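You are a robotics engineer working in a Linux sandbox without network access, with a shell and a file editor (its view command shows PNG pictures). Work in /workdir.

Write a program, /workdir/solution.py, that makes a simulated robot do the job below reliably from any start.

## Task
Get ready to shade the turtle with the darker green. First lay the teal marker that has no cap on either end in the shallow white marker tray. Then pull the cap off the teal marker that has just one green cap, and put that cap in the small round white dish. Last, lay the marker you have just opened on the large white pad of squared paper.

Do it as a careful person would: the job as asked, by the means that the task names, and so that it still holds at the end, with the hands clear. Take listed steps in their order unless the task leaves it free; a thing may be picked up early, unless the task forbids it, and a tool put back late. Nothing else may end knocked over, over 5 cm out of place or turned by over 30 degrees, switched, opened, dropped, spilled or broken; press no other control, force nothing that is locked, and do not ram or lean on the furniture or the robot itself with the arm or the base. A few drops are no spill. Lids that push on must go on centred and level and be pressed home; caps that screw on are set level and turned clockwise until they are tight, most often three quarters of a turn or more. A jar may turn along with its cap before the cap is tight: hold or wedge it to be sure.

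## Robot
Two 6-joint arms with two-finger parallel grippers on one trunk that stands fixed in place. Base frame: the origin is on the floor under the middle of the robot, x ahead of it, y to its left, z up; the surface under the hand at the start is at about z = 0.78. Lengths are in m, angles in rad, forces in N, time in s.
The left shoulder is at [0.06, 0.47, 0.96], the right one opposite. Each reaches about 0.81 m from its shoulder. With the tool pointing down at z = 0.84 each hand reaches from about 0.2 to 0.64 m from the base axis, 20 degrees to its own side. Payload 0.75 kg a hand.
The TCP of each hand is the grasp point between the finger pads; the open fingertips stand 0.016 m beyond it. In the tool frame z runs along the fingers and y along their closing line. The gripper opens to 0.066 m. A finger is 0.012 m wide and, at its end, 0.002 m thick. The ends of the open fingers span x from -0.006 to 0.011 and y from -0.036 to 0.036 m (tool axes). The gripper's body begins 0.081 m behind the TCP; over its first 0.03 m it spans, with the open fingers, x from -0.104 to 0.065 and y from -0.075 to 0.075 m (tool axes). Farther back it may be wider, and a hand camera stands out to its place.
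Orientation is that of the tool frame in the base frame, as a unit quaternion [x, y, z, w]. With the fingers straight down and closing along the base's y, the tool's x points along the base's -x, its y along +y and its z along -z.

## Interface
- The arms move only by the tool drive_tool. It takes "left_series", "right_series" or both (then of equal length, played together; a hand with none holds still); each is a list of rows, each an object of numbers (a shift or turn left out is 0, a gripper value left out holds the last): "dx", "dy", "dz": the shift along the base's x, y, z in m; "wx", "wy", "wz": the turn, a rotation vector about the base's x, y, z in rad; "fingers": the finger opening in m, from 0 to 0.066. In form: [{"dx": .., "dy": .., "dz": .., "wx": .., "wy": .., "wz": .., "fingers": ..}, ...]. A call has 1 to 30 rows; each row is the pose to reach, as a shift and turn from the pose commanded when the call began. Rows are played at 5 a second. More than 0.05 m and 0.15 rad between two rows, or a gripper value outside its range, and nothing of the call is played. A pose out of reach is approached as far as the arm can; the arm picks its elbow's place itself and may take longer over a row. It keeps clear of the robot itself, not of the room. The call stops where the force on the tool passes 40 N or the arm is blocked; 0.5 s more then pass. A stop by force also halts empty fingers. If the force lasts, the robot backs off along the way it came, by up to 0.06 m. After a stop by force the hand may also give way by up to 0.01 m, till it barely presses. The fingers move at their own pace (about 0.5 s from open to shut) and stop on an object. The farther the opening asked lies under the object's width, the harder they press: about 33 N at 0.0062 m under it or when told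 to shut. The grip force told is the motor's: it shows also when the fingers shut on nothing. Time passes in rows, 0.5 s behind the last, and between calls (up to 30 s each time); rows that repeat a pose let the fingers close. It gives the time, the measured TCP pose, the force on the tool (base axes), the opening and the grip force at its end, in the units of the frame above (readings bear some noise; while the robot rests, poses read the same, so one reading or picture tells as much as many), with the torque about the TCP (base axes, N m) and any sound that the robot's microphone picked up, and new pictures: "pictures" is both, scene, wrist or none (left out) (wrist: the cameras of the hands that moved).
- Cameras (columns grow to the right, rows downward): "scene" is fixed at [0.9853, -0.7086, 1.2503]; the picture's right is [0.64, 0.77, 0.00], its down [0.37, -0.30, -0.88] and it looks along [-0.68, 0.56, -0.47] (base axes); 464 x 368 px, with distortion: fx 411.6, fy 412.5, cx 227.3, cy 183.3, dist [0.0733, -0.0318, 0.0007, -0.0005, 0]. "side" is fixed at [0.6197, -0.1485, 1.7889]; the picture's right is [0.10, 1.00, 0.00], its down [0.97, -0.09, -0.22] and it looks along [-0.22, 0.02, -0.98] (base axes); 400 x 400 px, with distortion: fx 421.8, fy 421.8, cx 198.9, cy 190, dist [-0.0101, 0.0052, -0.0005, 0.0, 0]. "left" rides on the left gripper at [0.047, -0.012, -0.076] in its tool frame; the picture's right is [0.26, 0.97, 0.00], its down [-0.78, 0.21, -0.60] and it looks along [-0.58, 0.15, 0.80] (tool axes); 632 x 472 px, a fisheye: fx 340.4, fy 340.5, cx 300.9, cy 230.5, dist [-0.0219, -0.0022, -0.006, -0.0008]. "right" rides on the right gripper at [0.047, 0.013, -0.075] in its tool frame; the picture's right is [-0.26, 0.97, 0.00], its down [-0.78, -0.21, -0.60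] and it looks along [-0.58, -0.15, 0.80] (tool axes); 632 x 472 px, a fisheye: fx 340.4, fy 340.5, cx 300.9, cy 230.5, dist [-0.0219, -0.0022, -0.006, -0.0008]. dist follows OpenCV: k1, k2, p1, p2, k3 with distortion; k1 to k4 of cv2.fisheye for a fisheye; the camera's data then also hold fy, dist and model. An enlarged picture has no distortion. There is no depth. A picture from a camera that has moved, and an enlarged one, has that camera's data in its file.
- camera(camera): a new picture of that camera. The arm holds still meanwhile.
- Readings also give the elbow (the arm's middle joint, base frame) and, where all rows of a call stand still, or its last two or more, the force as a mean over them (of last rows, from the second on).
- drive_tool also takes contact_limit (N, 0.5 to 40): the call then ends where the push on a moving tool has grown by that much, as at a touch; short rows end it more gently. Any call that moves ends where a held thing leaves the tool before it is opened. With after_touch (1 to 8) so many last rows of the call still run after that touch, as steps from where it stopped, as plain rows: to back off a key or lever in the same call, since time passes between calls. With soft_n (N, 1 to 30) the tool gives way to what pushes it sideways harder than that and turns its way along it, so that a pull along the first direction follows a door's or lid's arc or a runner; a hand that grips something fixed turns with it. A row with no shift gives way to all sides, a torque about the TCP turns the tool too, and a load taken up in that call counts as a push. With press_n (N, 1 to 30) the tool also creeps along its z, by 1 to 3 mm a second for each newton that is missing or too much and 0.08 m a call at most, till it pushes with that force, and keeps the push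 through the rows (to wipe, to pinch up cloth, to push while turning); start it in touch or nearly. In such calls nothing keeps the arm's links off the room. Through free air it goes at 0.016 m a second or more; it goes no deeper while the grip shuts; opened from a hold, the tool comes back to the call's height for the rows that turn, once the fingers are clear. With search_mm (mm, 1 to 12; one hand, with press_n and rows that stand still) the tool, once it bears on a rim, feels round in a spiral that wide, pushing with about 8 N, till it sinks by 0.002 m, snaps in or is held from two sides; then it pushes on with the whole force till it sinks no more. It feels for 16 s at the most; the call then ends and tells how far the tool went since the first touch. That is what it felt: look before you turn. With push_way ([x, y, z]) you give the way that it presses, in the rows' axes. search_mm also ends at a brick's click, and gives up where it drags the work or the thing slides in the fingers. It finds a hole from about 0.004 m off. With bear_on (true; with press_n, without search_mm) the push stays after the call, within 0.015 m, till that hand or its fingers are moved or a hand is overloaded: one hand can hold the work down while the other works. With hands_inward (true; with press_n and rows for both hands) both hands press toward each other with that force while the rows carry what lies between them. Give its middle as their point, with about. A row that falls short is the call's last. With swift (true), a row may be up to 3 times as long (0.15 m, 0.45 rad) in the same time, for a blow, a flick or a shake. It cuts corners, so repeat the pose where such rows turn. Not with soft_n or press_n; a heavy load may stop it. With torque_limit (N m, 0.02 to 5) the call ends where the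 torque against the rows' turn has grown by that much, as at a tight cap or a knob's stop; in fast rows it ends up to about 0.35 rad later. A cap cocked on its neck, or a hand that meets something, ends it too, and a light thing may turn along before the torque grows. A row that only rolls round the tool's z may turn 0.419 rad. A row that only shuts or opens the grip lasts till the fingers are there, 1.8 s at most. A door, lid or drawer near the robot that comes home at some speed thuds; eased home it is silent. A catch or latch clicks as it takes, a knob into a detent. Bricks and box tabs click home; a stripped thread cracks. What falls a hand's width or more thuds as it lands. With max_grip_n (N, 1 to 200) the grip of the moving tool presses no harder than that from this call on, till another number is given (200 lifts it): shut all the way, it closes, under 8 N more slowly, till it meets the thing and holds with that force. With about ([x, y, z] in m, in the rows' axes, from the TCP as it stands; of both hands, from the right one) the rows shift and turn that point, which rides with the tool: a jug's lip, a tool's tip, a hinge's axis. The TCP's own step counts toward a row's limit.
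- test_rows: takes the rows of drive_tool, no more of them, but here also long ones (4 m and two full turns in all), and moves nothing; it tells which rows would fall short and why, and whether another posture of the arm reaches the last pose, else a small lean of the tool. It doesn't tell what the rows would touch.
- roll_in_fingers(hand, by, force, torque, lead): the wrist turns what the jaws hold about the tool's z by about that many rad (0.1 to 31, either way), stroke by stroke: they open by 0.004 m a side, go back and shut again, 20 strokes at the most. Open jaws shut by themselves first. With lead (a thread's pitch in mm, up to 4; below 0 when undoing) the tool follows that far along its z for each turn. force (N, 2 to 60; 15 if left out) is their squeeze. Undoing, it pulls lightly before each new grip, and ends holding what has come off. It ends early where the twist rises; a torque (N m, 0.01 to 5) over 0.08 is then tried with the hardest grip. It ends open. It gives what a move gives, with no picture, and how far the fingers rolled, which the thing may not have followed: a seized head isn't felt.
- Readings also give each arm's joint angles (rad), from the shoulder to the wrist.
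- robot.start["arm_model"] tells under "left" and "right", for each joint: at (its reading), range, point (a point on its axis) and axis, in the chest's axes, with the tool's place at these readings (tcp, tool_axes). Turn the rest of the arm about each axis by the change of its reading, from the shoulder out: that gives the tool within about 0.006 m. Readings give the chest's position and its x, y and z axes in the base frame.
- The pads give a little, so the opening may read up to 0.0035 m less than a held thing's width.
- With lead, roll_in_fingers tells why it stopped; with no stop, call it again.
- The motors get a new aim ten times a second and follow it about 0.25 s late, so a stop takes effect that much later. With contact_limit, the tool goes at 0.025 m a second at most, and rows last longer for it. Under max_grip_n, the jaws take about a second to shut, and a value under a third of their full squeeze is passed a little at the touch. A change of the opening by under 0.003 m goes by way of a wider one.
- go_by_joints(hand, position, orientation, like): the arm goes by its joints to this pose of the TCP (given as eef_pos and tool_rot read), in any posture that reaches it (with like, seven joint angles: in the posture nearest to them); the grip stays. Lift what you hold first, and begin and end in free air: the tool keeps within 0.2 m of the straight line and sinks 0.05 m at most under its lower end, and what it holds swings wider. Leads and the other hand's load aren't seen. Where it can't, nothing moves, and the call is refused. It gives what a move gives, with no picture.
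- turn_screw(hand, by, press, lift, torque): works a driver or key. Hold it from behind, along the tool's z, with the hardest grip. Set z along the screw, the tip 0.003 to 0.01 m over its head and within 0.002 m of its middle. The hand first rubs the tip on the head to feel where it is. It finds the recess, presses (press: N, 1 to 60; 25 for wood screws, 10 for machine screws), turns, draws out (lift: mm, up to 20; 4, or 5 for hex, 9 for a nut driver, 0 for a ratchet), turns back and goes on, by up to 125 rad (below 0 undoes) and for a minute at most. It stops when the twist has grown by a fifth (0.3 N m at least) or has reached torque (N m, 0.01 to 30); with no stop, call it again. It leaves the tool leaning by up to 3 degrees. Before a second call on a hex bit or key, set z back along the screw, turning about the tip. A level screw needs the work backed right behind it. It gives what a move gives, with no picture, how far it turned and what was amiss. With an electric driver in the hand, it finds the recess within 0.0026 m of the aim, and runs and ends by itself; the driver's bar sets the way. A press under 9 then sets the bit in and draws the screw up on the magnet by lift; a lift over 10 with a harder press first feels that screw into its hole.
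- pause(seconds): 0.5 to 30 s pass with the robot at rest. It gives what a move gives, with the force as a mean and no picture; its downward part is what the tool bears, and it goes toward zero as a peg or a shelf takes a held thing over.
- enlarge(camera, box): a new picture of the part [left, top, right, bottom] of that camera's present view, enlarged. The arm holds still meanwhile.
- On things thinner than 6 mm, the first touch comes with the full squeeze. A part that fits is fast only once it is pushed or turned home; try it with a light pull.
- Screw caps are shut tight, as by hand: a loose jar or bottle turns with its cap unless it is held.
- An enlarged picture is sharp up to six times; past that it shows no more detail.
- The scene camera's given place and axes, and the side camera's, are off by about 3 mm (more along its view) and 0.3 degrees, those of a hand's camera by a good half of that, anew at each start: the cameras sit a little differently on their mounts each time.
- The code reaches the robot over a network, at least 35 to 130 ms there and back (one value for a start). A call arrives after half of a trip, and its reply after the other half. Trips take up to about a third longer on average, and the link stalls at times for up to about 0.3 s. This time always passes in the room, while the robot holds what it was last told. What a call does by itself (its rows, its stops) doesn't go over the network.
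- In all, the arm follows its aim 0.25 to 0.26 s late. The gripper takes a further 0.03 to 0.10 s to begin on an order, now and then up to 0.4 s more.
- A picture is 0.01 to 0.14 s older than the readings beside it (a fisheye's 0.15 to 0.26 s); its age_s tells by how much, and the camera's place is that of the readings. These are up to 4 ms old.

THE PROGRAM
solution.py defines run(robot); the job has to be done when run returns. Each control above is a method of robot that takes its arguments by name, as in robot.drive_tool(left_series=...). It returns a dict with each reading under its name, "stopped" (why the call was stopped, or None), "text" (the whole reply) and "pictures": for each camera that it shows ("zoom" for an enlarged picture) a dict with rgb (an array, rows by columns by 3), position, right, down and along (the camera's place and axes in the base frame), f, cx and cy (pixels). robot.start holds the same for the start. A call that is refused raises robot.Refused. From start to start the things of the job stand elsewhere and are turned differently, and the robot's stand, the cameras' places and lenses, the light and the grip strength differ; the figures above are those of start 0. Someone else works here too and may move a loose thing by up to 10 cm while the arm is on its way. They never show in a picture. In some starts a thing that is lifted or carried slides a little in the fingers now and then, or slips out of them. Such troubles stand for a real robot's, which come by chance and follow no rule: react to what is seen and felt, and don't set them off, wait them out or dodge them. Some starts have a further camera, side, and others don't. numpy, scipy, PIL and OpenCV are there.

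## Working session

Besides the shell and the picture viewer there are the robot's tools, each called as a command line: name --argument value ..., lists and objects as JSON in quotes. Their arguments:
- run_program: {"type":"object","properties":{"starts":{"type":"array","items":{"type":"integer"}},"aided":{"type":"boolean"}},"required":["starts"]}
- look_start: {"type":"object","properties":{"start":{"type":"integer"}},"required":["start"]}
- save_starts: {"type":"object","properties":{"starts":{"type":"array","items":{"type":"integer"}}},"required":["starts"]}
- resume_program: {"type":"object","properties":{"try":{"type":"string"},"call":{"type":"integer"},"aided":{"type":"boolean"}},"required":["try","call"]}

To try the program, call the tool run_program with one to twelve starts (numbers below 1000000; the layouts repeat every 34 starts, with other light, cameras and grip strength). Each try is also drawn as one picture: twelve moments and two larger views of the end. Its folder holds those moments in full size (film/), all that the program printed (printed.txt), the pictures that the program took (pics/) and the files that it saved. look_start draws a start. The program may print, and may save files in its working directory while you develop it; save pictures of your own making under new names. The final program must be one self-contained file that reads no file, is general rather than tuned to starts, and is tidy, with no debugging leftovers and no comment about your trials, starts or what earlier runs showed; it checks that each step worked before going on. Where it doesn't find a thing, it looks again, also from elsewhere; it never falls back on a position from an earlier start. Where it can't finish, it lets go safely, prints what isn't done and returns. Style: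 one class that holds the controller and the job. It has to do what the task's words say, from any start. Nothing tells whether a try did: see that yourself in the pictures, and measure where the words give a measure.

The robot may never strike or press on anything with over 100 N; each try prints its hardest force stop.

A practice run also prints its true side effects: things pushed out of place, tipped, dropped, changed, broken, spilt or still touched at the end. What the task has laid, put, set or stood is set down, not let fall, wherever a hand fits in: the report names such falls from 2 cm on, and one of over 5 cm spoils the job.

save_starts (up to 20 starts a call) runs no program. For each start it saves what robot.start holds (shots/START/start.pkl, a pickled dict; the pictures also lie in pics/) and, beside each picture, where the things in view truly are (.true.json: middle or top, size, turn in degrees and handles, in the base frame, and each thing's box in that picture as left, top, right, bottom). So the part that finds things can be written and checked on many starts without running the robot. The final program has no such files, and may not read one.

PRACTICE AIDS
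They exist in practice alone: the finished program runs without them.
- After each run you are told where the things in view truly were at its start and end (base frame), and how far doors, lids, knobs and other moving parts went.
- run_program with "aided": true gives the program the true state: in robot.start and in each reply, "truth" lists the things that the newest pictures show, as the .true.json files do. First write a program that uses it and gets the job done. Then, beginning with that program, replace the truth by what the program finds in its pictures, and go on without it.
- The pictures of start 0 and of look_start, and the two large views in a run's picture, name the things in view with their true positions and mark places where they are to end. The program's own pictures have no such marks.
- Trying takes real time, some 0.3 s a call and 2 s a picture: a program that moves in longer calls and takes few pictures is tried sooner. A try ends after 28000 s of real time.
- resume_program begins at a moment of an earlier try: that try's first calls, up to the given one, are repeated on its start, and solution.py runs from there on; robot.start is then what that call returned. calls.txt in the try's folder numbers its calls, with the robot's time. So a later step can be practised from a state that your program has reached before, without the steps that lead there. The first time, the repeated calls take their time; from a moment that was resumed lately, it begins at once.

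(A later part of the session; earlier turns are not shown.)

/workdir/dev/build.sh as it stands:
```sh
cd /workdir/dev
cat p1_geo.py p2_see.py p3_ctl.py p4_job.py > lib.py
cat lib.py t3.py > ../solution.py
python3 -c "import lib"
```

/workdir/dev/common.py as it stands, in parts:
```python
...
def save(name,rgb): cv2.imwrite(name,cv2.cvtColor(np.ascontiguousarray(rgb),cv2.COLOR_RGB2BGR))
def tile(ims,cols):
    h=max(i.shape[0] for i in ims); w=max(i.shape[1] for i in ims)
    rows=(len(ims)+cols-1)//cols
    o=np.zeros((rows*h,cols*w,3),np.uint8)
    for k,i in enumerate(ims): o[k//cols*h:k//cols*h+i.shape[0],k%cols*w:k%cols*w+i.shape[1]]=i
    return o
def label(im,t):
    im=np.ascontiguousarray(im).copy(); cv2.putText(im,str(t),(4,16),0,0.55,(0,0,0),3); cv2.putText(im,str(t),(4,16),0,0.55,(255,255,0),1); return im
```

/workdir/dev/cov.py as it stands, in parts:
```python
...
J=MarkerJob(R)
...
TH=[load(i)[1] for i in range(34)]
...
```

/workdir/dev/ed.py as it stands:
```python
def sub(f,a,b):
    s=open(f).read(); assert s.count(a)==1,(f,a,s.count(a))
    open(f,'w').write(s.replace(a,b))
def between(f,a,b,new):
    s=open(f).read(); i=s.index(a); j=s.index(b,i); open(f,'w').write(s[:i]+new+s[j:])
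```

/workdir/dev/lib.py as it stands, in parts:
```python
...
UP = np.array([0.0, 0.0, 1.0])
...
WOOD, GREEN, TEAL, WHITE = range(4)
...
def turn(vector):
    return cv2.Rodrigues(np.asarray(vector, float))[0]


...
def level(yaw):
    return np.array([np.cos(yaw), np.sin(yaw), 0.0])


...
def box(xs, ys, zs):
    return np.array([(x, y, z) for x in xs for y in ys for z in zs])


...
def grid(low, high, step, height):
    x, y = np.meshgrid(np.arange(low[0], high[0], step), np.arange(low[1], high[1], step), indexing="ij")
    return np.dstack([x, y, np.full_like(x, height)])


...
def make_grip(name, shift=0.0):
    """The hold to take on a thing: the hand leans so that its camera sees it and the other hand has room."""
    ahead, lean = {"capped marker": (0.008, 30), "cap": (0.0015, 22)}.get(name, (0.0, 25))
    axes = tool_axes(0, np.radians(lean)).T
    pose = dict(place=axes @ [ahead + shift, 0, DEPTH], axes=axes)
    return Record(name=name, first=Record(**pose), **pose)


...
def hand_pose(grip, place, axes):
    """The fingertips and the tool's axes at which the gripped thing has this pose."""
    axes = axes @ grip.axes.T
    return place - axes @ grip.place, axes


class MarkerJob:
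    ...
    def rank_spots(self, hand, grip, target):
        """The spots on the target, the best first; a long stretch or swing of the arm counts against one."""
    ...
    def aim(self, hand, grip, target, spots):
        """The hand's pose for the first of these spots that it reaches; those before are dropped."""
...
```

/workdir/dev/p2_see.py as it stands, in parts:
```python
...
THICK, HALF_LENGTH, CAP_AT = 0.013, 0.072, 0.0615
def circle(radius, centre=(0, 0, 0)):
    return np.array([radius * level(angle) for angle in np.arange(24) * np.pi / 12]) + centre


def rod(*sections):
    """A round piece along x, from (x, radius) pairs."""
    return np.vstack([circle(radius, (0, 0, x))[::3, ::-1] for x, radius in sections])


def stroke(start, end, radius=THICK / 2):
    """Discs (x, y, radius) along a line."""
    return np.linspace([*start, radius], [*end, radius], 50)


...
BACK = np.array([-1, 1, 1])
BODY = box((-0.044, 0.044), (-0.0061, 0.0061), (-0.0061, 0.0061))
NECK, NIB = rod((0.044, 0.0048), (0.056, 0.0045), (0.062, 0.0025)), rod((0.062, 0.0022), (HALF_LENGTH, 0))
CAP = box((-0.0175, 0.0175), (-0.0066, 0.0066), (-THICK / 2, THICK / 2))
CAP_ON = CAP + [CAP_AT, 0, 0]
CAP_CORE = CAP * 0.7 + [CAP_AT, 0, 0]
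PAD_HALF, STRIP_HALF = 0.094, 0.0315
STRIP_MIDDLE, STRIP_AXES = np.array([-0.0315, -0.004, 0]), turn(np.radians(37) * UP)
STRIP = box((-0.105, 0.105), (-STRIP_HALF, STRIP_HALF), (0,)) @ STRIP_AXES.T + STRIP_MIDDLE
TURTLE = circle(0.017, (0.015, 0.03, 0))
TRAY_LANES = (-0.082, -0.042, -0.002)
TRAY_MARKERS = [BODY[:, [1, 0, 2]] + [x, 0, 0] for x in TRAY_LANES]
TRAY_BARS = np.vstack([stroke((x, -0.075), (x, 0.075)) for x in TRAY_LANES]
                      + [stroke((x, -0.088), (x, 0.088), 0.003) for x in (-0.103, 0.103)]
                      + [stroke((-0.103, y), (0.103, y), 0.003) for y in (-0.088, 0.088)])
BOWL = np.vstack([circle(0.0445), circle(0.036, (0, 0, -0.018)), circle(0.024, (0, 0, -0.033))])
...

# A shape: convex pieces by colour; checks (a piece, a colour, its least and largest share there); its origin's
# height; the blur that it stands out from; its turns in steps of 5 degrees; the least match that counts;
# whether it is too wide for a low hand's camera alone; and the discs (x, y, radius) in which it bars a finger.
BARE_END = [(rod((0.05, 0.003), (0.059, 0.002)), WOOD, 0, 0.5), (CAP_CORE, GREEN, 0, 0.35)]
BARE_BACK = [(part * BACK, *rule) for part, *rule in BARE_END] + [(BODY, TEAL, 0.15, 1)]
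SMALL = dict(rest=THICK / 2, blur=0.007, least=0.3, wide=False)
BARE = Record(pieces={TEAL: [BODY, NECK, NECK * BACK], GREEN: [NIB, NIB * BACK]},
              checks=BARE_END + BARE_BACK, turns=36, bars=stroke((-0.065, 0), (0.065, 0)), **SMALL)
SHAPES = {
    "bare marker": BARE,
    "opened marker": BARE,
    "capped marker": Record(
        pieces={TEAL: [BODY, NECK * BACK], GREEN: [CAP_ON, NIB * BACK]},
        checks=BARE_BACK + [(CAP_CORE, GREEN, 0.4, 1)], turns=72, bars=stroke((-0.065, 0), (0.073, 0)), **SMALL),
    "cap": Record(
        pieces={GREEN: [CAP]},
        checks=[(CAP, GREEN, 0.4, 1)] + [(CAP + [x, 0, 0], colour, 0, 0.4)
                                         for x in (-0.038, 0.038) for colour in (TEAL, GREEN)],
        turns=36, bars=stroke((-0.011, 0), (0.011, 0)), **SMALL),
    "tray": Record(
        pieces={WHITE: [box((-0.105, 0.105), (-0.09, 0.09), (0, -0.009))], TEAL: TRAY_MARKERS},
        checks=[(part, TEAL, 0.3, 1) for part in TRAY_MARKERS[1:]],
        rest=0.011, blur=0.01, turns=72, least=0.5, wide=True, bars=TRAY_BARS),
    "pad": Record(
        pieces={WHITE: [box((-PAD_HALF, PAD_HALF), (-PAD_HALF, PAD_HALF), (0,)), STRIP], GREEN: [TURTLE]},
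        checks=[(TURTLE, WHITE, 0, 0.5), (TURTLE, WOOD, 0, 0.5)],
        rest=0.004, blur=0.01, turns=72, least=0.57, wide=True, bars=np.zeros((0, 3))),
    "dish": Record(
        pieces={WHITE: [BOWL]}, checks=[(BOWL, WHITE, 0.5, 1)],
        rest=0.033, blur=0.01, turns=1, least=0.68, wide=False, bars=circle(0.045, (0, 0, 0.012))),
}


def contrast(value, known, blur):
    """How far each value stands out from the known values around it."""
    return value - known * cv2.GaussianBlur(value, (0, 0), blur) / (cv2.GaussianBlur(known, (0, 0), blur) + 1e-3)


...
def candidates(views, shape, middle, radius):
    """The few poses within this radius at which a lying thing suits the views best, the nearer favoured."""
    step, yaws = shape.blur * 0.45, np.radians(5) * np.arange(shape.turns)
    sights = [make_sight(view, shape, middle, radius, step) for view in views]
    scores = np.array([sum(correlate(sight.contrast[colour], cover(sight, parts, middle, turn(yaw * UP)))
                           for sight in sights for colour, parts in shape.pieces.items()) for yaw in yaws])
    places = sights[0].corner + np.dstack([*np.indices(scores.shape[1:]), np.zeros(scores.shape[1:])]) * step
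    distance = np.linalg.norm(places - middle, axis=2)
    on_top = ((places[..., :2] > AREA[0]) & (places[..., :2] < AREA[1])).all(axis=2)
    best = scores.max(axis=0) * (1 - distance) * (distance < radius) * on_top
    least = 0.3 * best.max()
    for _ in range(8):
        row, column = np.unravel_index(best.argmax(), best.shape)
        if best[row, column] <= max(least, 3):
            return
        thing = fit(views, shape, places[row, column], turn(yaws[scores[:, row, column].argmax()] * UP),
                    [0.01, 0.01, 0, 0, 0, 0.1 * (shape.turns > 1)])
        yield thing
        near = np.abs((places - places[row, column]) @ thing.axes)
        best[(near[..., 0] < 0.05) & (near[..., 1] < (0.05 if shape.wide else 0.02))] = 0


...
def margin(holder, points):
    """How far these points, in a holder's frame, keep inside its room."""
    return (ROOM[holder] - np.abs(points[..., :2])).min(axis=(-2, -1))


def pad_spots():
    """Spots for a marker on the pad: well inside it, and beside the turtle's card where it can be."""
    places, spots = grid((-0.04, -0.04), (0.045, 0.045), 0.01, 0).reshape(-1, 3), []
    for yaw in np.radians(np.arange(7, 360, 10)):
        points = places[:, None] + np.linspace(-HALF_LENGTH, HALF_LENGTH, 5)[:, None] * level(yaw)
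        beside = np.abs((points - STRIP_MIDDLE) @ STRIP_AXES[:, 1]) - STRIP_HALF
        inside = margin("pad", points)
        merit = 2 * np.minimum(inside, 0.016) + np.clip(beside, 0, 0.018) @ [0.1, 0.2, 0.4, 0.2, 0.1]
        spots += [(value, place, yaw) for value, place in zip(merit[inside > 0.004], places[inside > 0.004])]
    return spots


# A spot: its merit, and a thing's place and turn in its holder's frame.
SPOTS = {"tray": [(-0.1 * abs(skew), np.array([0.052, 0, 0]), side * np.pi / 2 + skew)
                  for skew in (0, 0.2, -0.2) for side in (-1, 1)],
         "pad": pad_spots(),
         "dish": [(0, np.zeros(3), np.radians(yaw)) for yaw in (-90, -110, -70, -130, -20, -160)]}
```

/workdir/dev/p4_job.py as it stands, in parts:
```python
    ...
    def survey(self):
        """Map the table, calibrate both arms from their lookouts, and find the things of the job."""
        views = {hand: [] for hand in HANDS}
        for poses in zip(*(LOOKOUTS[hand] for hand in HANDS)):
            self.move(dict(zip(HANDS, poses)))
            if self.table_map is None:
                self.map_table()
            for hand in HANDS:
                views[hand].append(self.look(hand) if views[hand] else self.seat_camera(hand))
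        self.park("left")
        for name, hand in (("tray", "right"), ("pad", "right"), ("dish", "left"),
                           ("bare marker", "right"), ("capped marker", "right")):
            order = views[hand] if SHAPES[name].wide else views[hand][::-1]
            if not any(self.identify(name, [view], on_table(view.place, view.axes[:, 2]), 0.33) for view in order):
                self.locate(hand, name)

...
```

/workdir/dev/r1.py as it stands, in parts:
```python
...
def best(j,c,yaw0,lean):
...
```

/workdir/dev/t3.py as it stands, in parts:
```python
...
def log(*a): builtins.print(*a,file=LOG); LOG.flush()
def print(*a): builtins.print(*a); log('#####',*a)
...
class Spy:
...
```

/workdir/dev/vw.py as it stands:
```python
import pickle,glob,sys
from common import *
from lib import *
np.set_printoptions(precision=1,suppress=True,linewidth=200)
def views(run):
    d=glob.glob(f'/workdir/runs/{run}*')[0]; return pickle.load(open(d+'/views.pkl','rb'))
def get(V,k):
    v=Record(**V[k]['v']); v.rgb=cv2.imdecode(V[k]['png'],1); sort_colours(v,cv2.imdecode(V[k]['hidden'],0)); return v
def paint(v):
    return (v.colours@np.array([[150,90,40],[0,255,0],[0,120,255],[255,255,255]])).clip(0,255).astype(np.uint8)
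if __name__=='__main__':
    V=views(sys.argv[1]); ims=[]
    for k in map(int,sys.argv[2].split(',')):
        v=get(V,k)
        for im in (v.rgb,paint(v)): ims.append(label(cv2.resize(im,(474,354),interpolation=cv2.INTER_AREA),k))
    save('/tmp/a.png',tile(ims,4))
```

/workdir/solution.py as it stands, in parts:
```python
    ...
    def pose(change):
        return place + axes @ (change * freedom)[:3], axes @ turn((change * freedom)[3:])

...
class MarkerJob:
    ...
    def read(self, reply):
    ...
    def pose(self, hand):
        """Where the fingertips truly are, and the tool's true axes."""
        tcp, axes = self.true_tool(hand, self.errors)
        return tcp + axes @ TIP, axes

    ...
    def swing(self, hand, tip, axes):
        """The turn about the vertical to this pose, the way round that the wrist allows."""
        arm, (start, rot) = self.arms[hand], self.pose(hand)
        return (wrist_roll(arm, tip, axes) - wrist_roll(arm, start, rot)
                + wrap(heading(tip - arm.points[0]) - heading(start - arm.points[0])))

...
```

View /tmp/a.png

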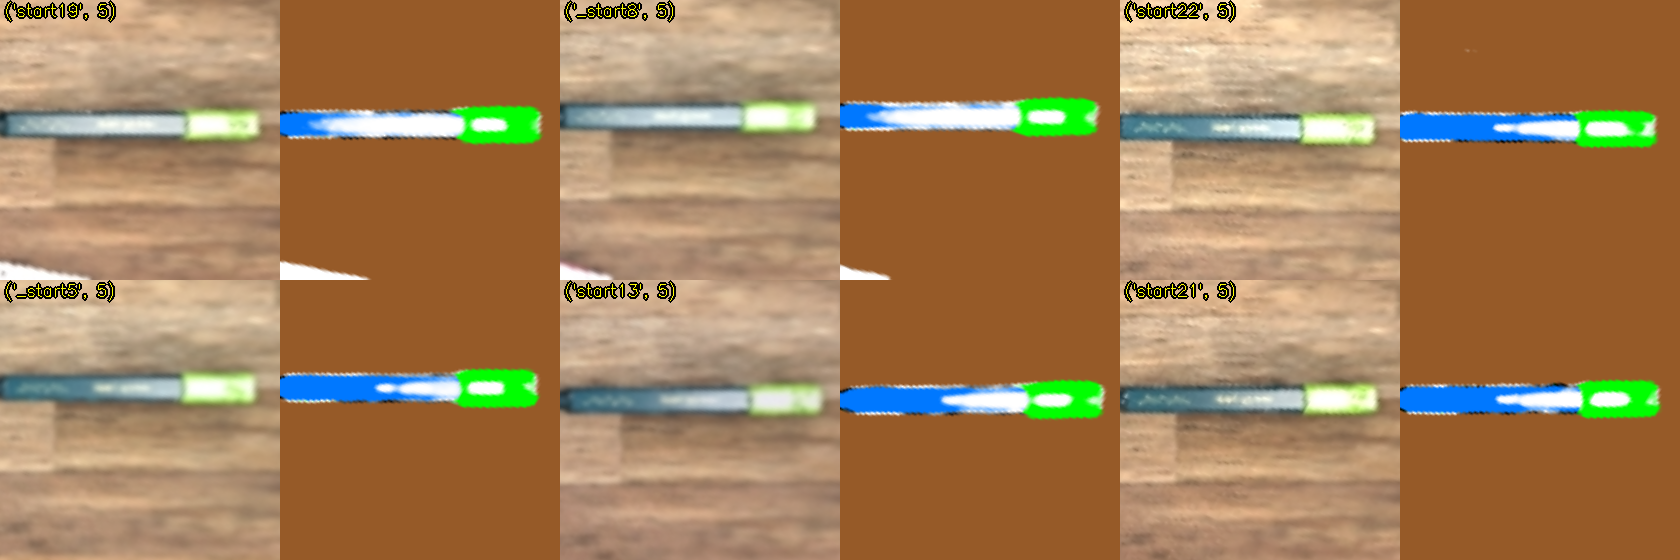

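```bash
cd /workdir/dev && cat ed.py && cat s7.py && python3 - <<'E'
from ed import *
sub('p2_see.py','''BARE_END = [(rod((0.05, 0.003), (0.059, 0.002)), WOOD, 0, 0.5), (CAP_CORE, GREEN, 0, 0.35)]''',
'''BARE_END = [(NECK_CORE, WOOD, 0, 0.5), (NECK_CORE, GREEN, 0, 0.15), (CAP_CORE, GREEN, 0, 0.6)]''')
sub('p2_see.py','''CAP_CORE = CAP * 0.7 + [CAP_AT, 0, 0]
''','''CAP_CORE, NECK_CORE = CAP * 0.7 + [CAP_AT, 0, 0], rod((0.048, 0.003), (0.058, 0.0022))
''')
sub('p2_see.py','''TURTLE = circle(0.017, (0.015, 0.03, 0))''','''TURTLE_AT = np.array([0.015, 0.03, 0])
TURTLE = circle(0.017, TURTLE_AT)''')
sub('p2_see.py','''        best[(near[..., 0] < 0.05) & (near[..., 1] < (0.05 if shape.wide else 0.02))] = 0''',
'''        best[(near[..., :2] < ((0.05, 0.05) if shape.wide else (0.05, 0.02))).all(axis=2)] = 0''')
between('p2_see.py','def pad_spots():','# A spot: its merit','''def pad_spots():
    """Spots for a marker on the pad: well inside it, off the turtle, and beside the turtle's card where it can be."""
    places, spots = grid((-0.06, -0.06), (0.065, 0.065), 0.01, 0).reshape(-1, 3), []
    for yaw in np.radians(np.arange(7, 360, 10)):
        points = places[:, None] + np.linspace(-HALF_LENGTH, HALF_LENGTH, 9)[:, None] * level(yaw)
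        beside = np.abs((points - STRIP_MIDDLE) @ STRIP_AXES[:, 1]) - STRIP_HALF
        inside = margin("pad", points)
        merit = 2 * np.minimum(inside, 0.016) + np.clip(beside[:, ::2], 0, 0.018) @ [0.1, 0.2, 0.4, 0.2, 0.1]
        free = (inside > 0.004) & (np.linalg.norm(points - TURTLE_AT, axis=2).min(axis=1) > 0.032)
        spots += [(value, place, yaw) for value, place in zip(merit[free], places[free])]
    return spots


''')
sub('p4_job.py','''("bare marker", "right"), ("capped marker", "right")):''','''("capped marker", "right"), ("bare marker", "right")):''')
E
sed -n '/def pad_spots/,$p' p2_see.py; sh build.sh
```

```text
def sub(f,a,b):
    s=open(f).read(); assert s.count(a)==1,(f,a,s.count(a))
    open(f,'w').write(s.replace(a,b))
def between(f,a,b,new):
    s=open(f).read(); i=s.index(a); j=s.index(b,i); open(f,'w').write(s[:i]+new+s[j:])
from cov import *
rng=np.random.RandomState(0)
for name,tn,hand,gn,off in (('capped marker','dark green marker','right','capped marker',90),('bare marker','light green marker','right','bare marker',90),('pad','grid paper pad','right','capped marker',0),('tray','marker tray','right','bare marker',0),('dish','bead dish','left','cap',0)):
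    bad=[];n=0
    for i in range(34):
        T=TH[i].get(tn)
        if not T: continue
        for k in range(2):
            p=np.array(T['centre'])+level(rng.uniform(0,6.3))*rng.uniform(.06,.1); y=np.radians(T['yaw']+off+rng.uniform(-30,30))
            if off: p=p-.0145*level(y)
            J.known={name:Record(place=p,axes=turn(y*UP),likely=True)}; g=make_grip(gn); n+=1
            try: J.aim(hand,g,name,J.rank_spots(hand,g,name))
            except RuntimeError: bad.append((p[:2].round(2).tolist(),round(np.degrees(y))))
    print(name,len(bad),n,bad[:8],flush=True)
def pad_spots():
    """Spots for a marker on the pad: well inside it, off the turtle, and beside the turtle's card where it can be."""
    places, spots = grid((-0.06, -0.06), (0.065, 0.065), 0.01, 0).reshape(-1, 3), []
    for yaw in np.radians(np.arange(7, 360, 10)):
        points = places[:, None] + np.linspace(-HALF_LENGTH, HALF_LENGTH, 9)[:, None] * level(yaw)
        beside = np.abs((points - STRIP_MIDDLE) @ STRIP_AXES[:, 1]) - STRIP_HALF
        inside = margin("pad", points)
        merit = 2 * np.minimum(inside, 0.016) + np.clip(beside[:, ::2], 0, 0.018) @ [0.1, 0.2, 0.4, 0.2, 0.1]
        free = (inside > 0.004) & (np.linalg.norm(points - TURTLE_AT, axis=2).min(axis=1) > 0.032)
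        spots += [(value, place, yaw) for value, place in zip(merit[free], places[free])]
    return spots


# A spot: its merit, and a thing's place and turn in its holder's frame.
SPOTS = {"tray": [(-0.1 * abs(skew), np.array([0.052, 0, 0]), side * np.pi / 2 + skew)
                  for skew in (0, 0.2, -0.2) for side in (-1, 1)],
         "pad": pad_spots(),
         "dish": [(0, np.zeros(3), np.radians(yaw)) for yaw in (-90, -110, -70, -130, -20, -160)]}
```

```bash
cd /workdir/dev && python3 - <<'E'
from ed import *
sub('p2_see.py','''        best[(near[..., :2] < ((0.05, 0.05) if shape.wide else (0.05, 0.02))).all(axis=2)] = 0''',
'''        best[(near[..., :2] < shape.apart).all(axis=2)] = 0''')
between('p2_see.py','# A shape: convex pieces','def contrast','''# A shape: convex pieces by colour; checks (a piece, a colour, its least and largest share there); its origin's
# height; the blur that it stands out from; its turns in steps of 5 degrees; the least match that counts; how far
# apart two finds must lie; whether it is too wide for a low hand's camera; and the discs in which it bars a finger.
BARE_END = [(NECK_CORE, WOOD, 0, 0.5), (NECK_CORE, GREEN, 0, 0.15), (CAP_CORE, GREEN, 0, 0.6)]
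BARE_BACK = [(part * BACK, *rule) for part, *rule in BARE_END] + [(BODY, TEAL, 0.15, 1)]
SLIM = dict(rest=THICK / 2, blur=0.007, least=0.3, wide=False)
BROAD = dict(blur=0.01, apart=(0.05, 0.05))
BARE = Record(
    pieces={TEAL: [BODY, NECK, NECK * BACK], GREEN: [NIB, NIB * BACK]}, checks=BARE_END + BARE_BACK,
    turns=36, apart=(0.09, 0.02), bars=stroke((-0.065, 0), (0.065, 0)), **SLIM)
SHAPES = {
    "bare marker": BARE,
    "opened marker": BARE,
    "capped marker": Record(
        pieces={TEAL: [BODY, NECK * BACK], GREEN: [CAP_ON, NIB * BACK]},
        checks=BARE_BACK + [(CAP_CORE, GREEN, 0.4, 1)],
        turns=72, apart=(0.09, 0.02), bars=stroke((-0.065, 0), (0.073, 0)), **SLIM),
    "cap": Record(
        pieces={GREEN: [CAP]},
        checks=[(CAP, GREEN, 0.4, 1)] + [(CAP + [x, 0, 0], colour, 0, 0.4)
                                         for x in (-0.038, 0.038) for colour in (TEAL, GREEN)],
        turns=36, apart=(0.04, 0.02), bars=stroke((-0.011, 0), (0.011, 0)), **SLIM),
    "tray": Record(
        pieces={WHITE: [box((-0.105, 0.105), (-0.09, 0.09), (0, -0.009))], TEAL: TRAY_MARKERS},
        checks=[(part, TEAL, 0.3, 1) for part in TRAY_MARKERS[1:]],
        rest=0.011, turns=72, least=0.5, wide=True, bars=TRAY_BARS, **BROAD),
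    "pad": Record(
        pieces={WHITE: [box((-PAD_HALF, PAD_HALF), (-PAD_HALF, PAD_HALF), (0,)), STRIP], GREEN: [TURTLE]},
        checks=[(TURTLE, WHITE, 0, 0.5), (TURTLE, WOOD, 0, 0.5)],
        rest=0.004, turns=72, least=0.57, wide=True, bars=np.zeros((0, 3)), **BROAD),
    "dish": Record(
        pieces={WHITE: [BOWL]}, checks=[(BOWL, WHITE, 0.5, 1)],
        rest=0.033, turns=1, least=0.68, wide=False, bars=circle(0.045, (0, 0, 0.012)), **BROAD),
}


''')
E
sh build.sh; cat > u4.py <<'E'
from cov import *
print(len(SPOTS['pad']))
ims=[]
for i in range(34):
    T=TH[i].get('grid paper pad')
    if not T: continue
    p=np.array(T['centre']); A=turn(np.radians(T['yaw'])*UP)
    J.known={'pad':Record(place=p,axes=A,likely=True)}; g=make_grip('capped marker')
    J.pose=lambda h:hand_pose(g,np.array([.38,-.08,.827]),turn(np.pi/2*UP))
    S=J.rank_spots('right',g,'pad'); n=len(S); J.aim('right',g,'pad',S); s0=S[0]
    im=np.full((200,200,3),90,np.uint8); px=lambda q:np.int32((q@A.T)[...,1::-1]*700+100)
    cv2.fillConvexPoly(im,cv2.convexHull(px(SHAPES['pad'].pieces[WHITE][0])),(255,255,255)); cv2.fillConvexPoly(im,cv2.convexHull(px(STRIP)),(220,220,220)); cv2.fillConvexPoly(im,px(TURTLE),(0,200,0))
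    a,b=px(s0[1]+np.outer([-.072,.072],level(s0[2]))); cv2.line(im,tuple(map(int,a)),tuple(map(int,b)),(0,80,160),6); cv2.circle(im,tuple(map(int,b)),5,(255,0,0),-1)
    ims.append(label(im,f'{i} {n-len(S)} {s0[0]:.3f}'))
save('/tmp/a.png',tile(ims,8))
E
python3 u4.py; sed -i "s/^for name,tn,hand,gn,off in (.*/for name,tn,hand,gn,off in (('pad','grid paper pad','right','capped marker',0),):/" s7.py; time python3 s7.py
```

```text
870
pad 0 68 []
real	0m32.898s
user	0m32.977s
sys	0m0.104s
```

View /tmp/a.png

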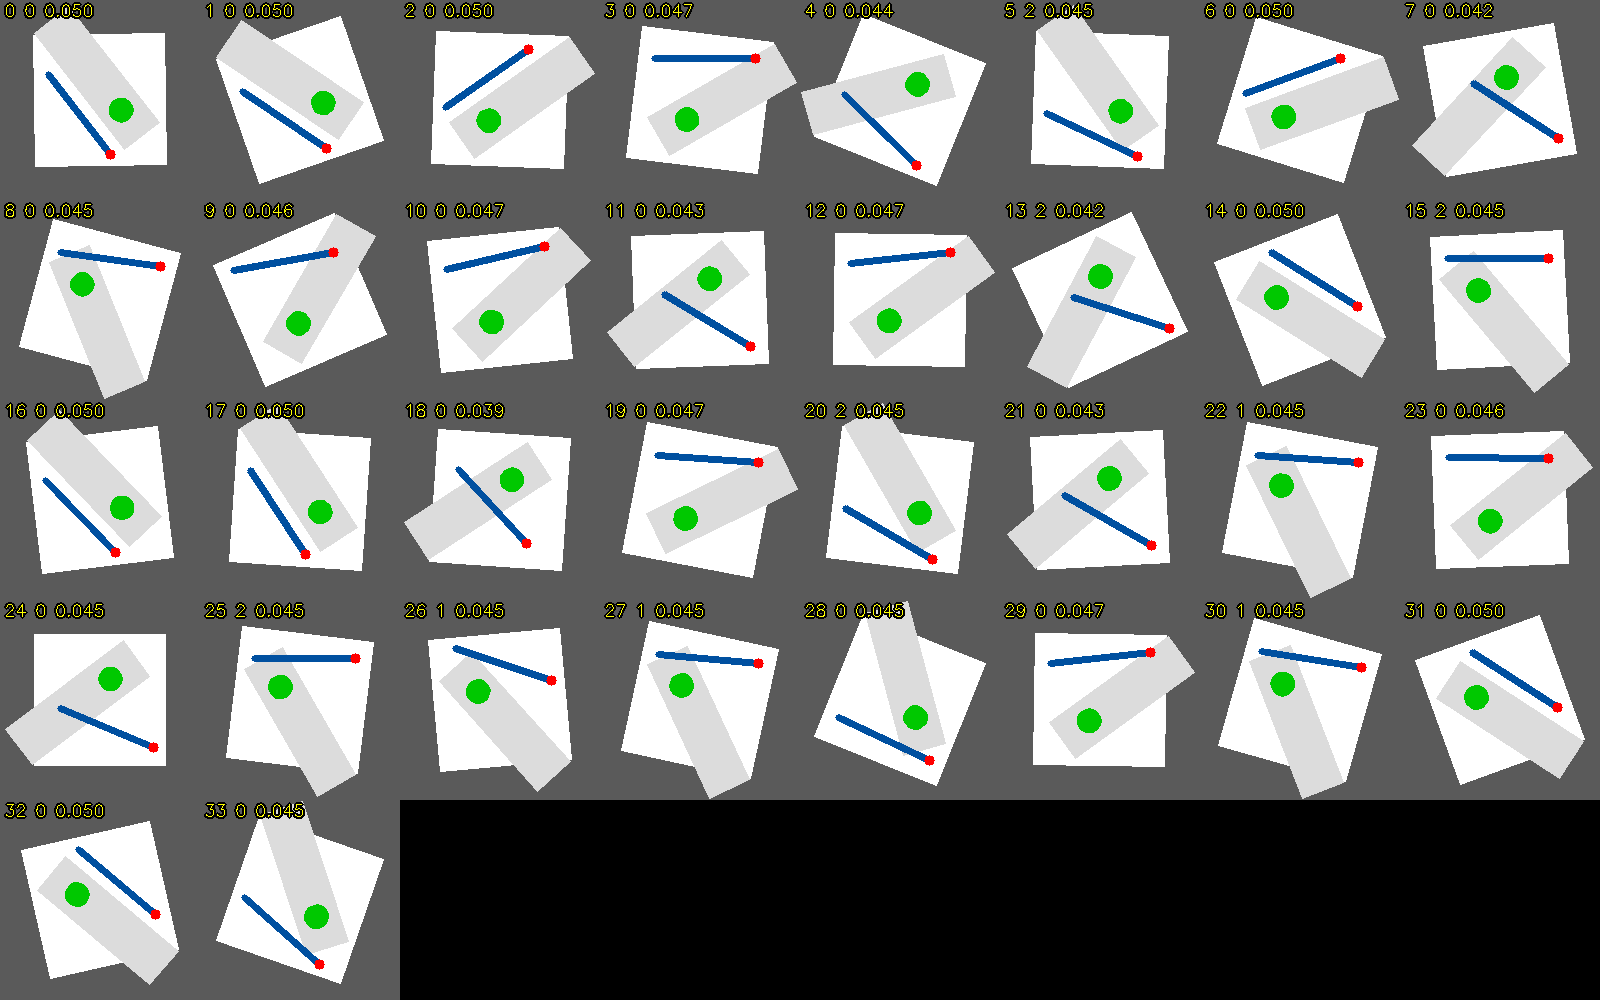

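```bash
cd /workdir/dev && python3 - <<'E'
from ed import *
sub('p2_see.py','grid((-0.06, -0.06), (0.065, 0.065), 0.01, 0)','grid((-0.05, -0.05), (0.055, 0.055), 0.01, 0)')
E
sh build.sh; python3 u4.py; python3 s7.py; sed -n 1,12p ../runs/012_start18/calls.txt | cut -c1-150
```

```text
750
pad 0 68 []
1 3.7 s drive_tool
2 4.0 s enlarge
3 4.1 s enlarge
4 4.2 s enlarge
5 6.3 s pause
6 6.3 s camera
7 9.4 s pause
8 9.5 s camera
9 14.3 s drive_tool
10 15.4 s pause
11 15.4 s camera
12 19.0 s pause
```

View /tmp/a.png

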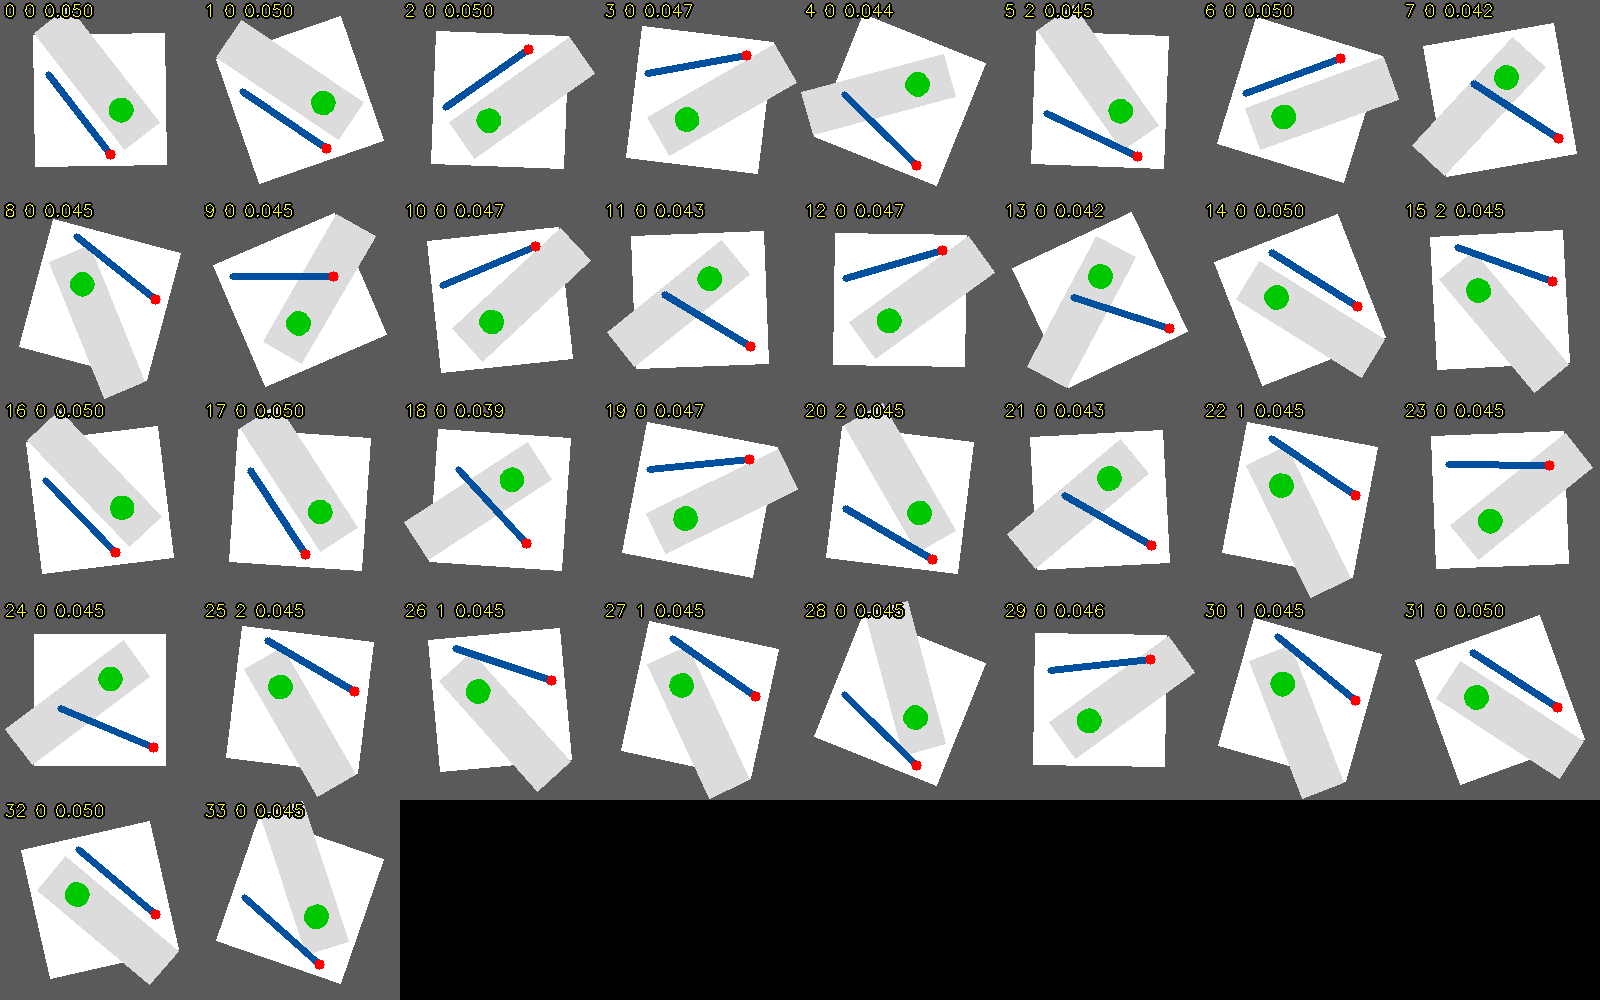

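```bash
cd /workdir/dev && cat > t4.py <<'E'


class Faulty(Dev):
    P_DROP, P_MOVE = .6, .5
    def setup(s):
        s.rng=np.random.RandomState(int(abs(sum(s.robot.start['left_joint angles'])*1e3+s.scene.focal[0]*1e2))+SALT)
        s.drops={n:s.rng.uniform(.15,1.) for n in ('bare marker','capped marker','cap','opened marker') if s.rng.rand()<s.P_DROP}
        s.shifts={n:s.rng.randint(0,3) for n in ('bare marker','capped marker','tray','pad','dish') if s.rng.rand()<s.P_MOVE}
        print('FAULTS',{k:round(v,2) for k,v in s.drops.items()},s.shifts)
    def shift(s,name):
        k=s.known[name]; d=level(s.rng.uniform(0,6.3))*s.rng.uniform(.05,.1)
        k.place=k.place+d
        if name!='dish': k.axes=turn(UP*s.rng.uniform(-.4,.4))@k.axes
        log('##### FAULT shift',name,d*1000)
    def hover(s,hand,*names):
        if s.shifts.get(names[0]) in (0,1): s.shifts.pop(names[0]); s.shift(names[0])
        return super().hover(hand,*names)
    def approach(s,hand,grip,target,rises):
        if target in s.shifts: s.shifts.pop(target); s.shift(target)
        return super().approach(hand,grip,target,rises)
    def move(s,goals,pace=0.025):
        for h,(t,a) in goals.items():
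            g=s.grips[h]; p,r=s.pose(h)
            if g and g.name in s.drops and len(goals)==1 and np.linalg.norm((t-p)[:2])>.025:
                k=s.drops.pop(g.name); sw=s.swing(h,t,a)
                super().move({h:(p+k*(t-p),turn(k*sw*UP)@r)},pace)
                log('##### FAULT drop',g.name,s.pose(h)[0]*1000)
                s.robot.drive_tool(**{h+'_series':[{'fingers':.024}]*4})
                s.read(s.robot.drive_tool(**{h+'_series':[{'fingers':0}]*4}))
                raise RuntimeError('a move was cut short')
        super().move(goals,pace)
def run(robot):
    j=Faulty(Spy(robot)); j.views=[]; j.setup(); t=_time.time()
    try: j.run()
    finally: pickle.dump(j.views,open('views.pkl','wb')); log('real',_time.time()-t,'cpu',_time.process_time())
SALT=0
E
sed -i 's/s.n<520/s.n<700/' t3.py; sh build.sh; cat t4.py >> ../solution.py; cd .. && python3 -c "import solution" && rm -f log.txt
```

```text
(no output)
```

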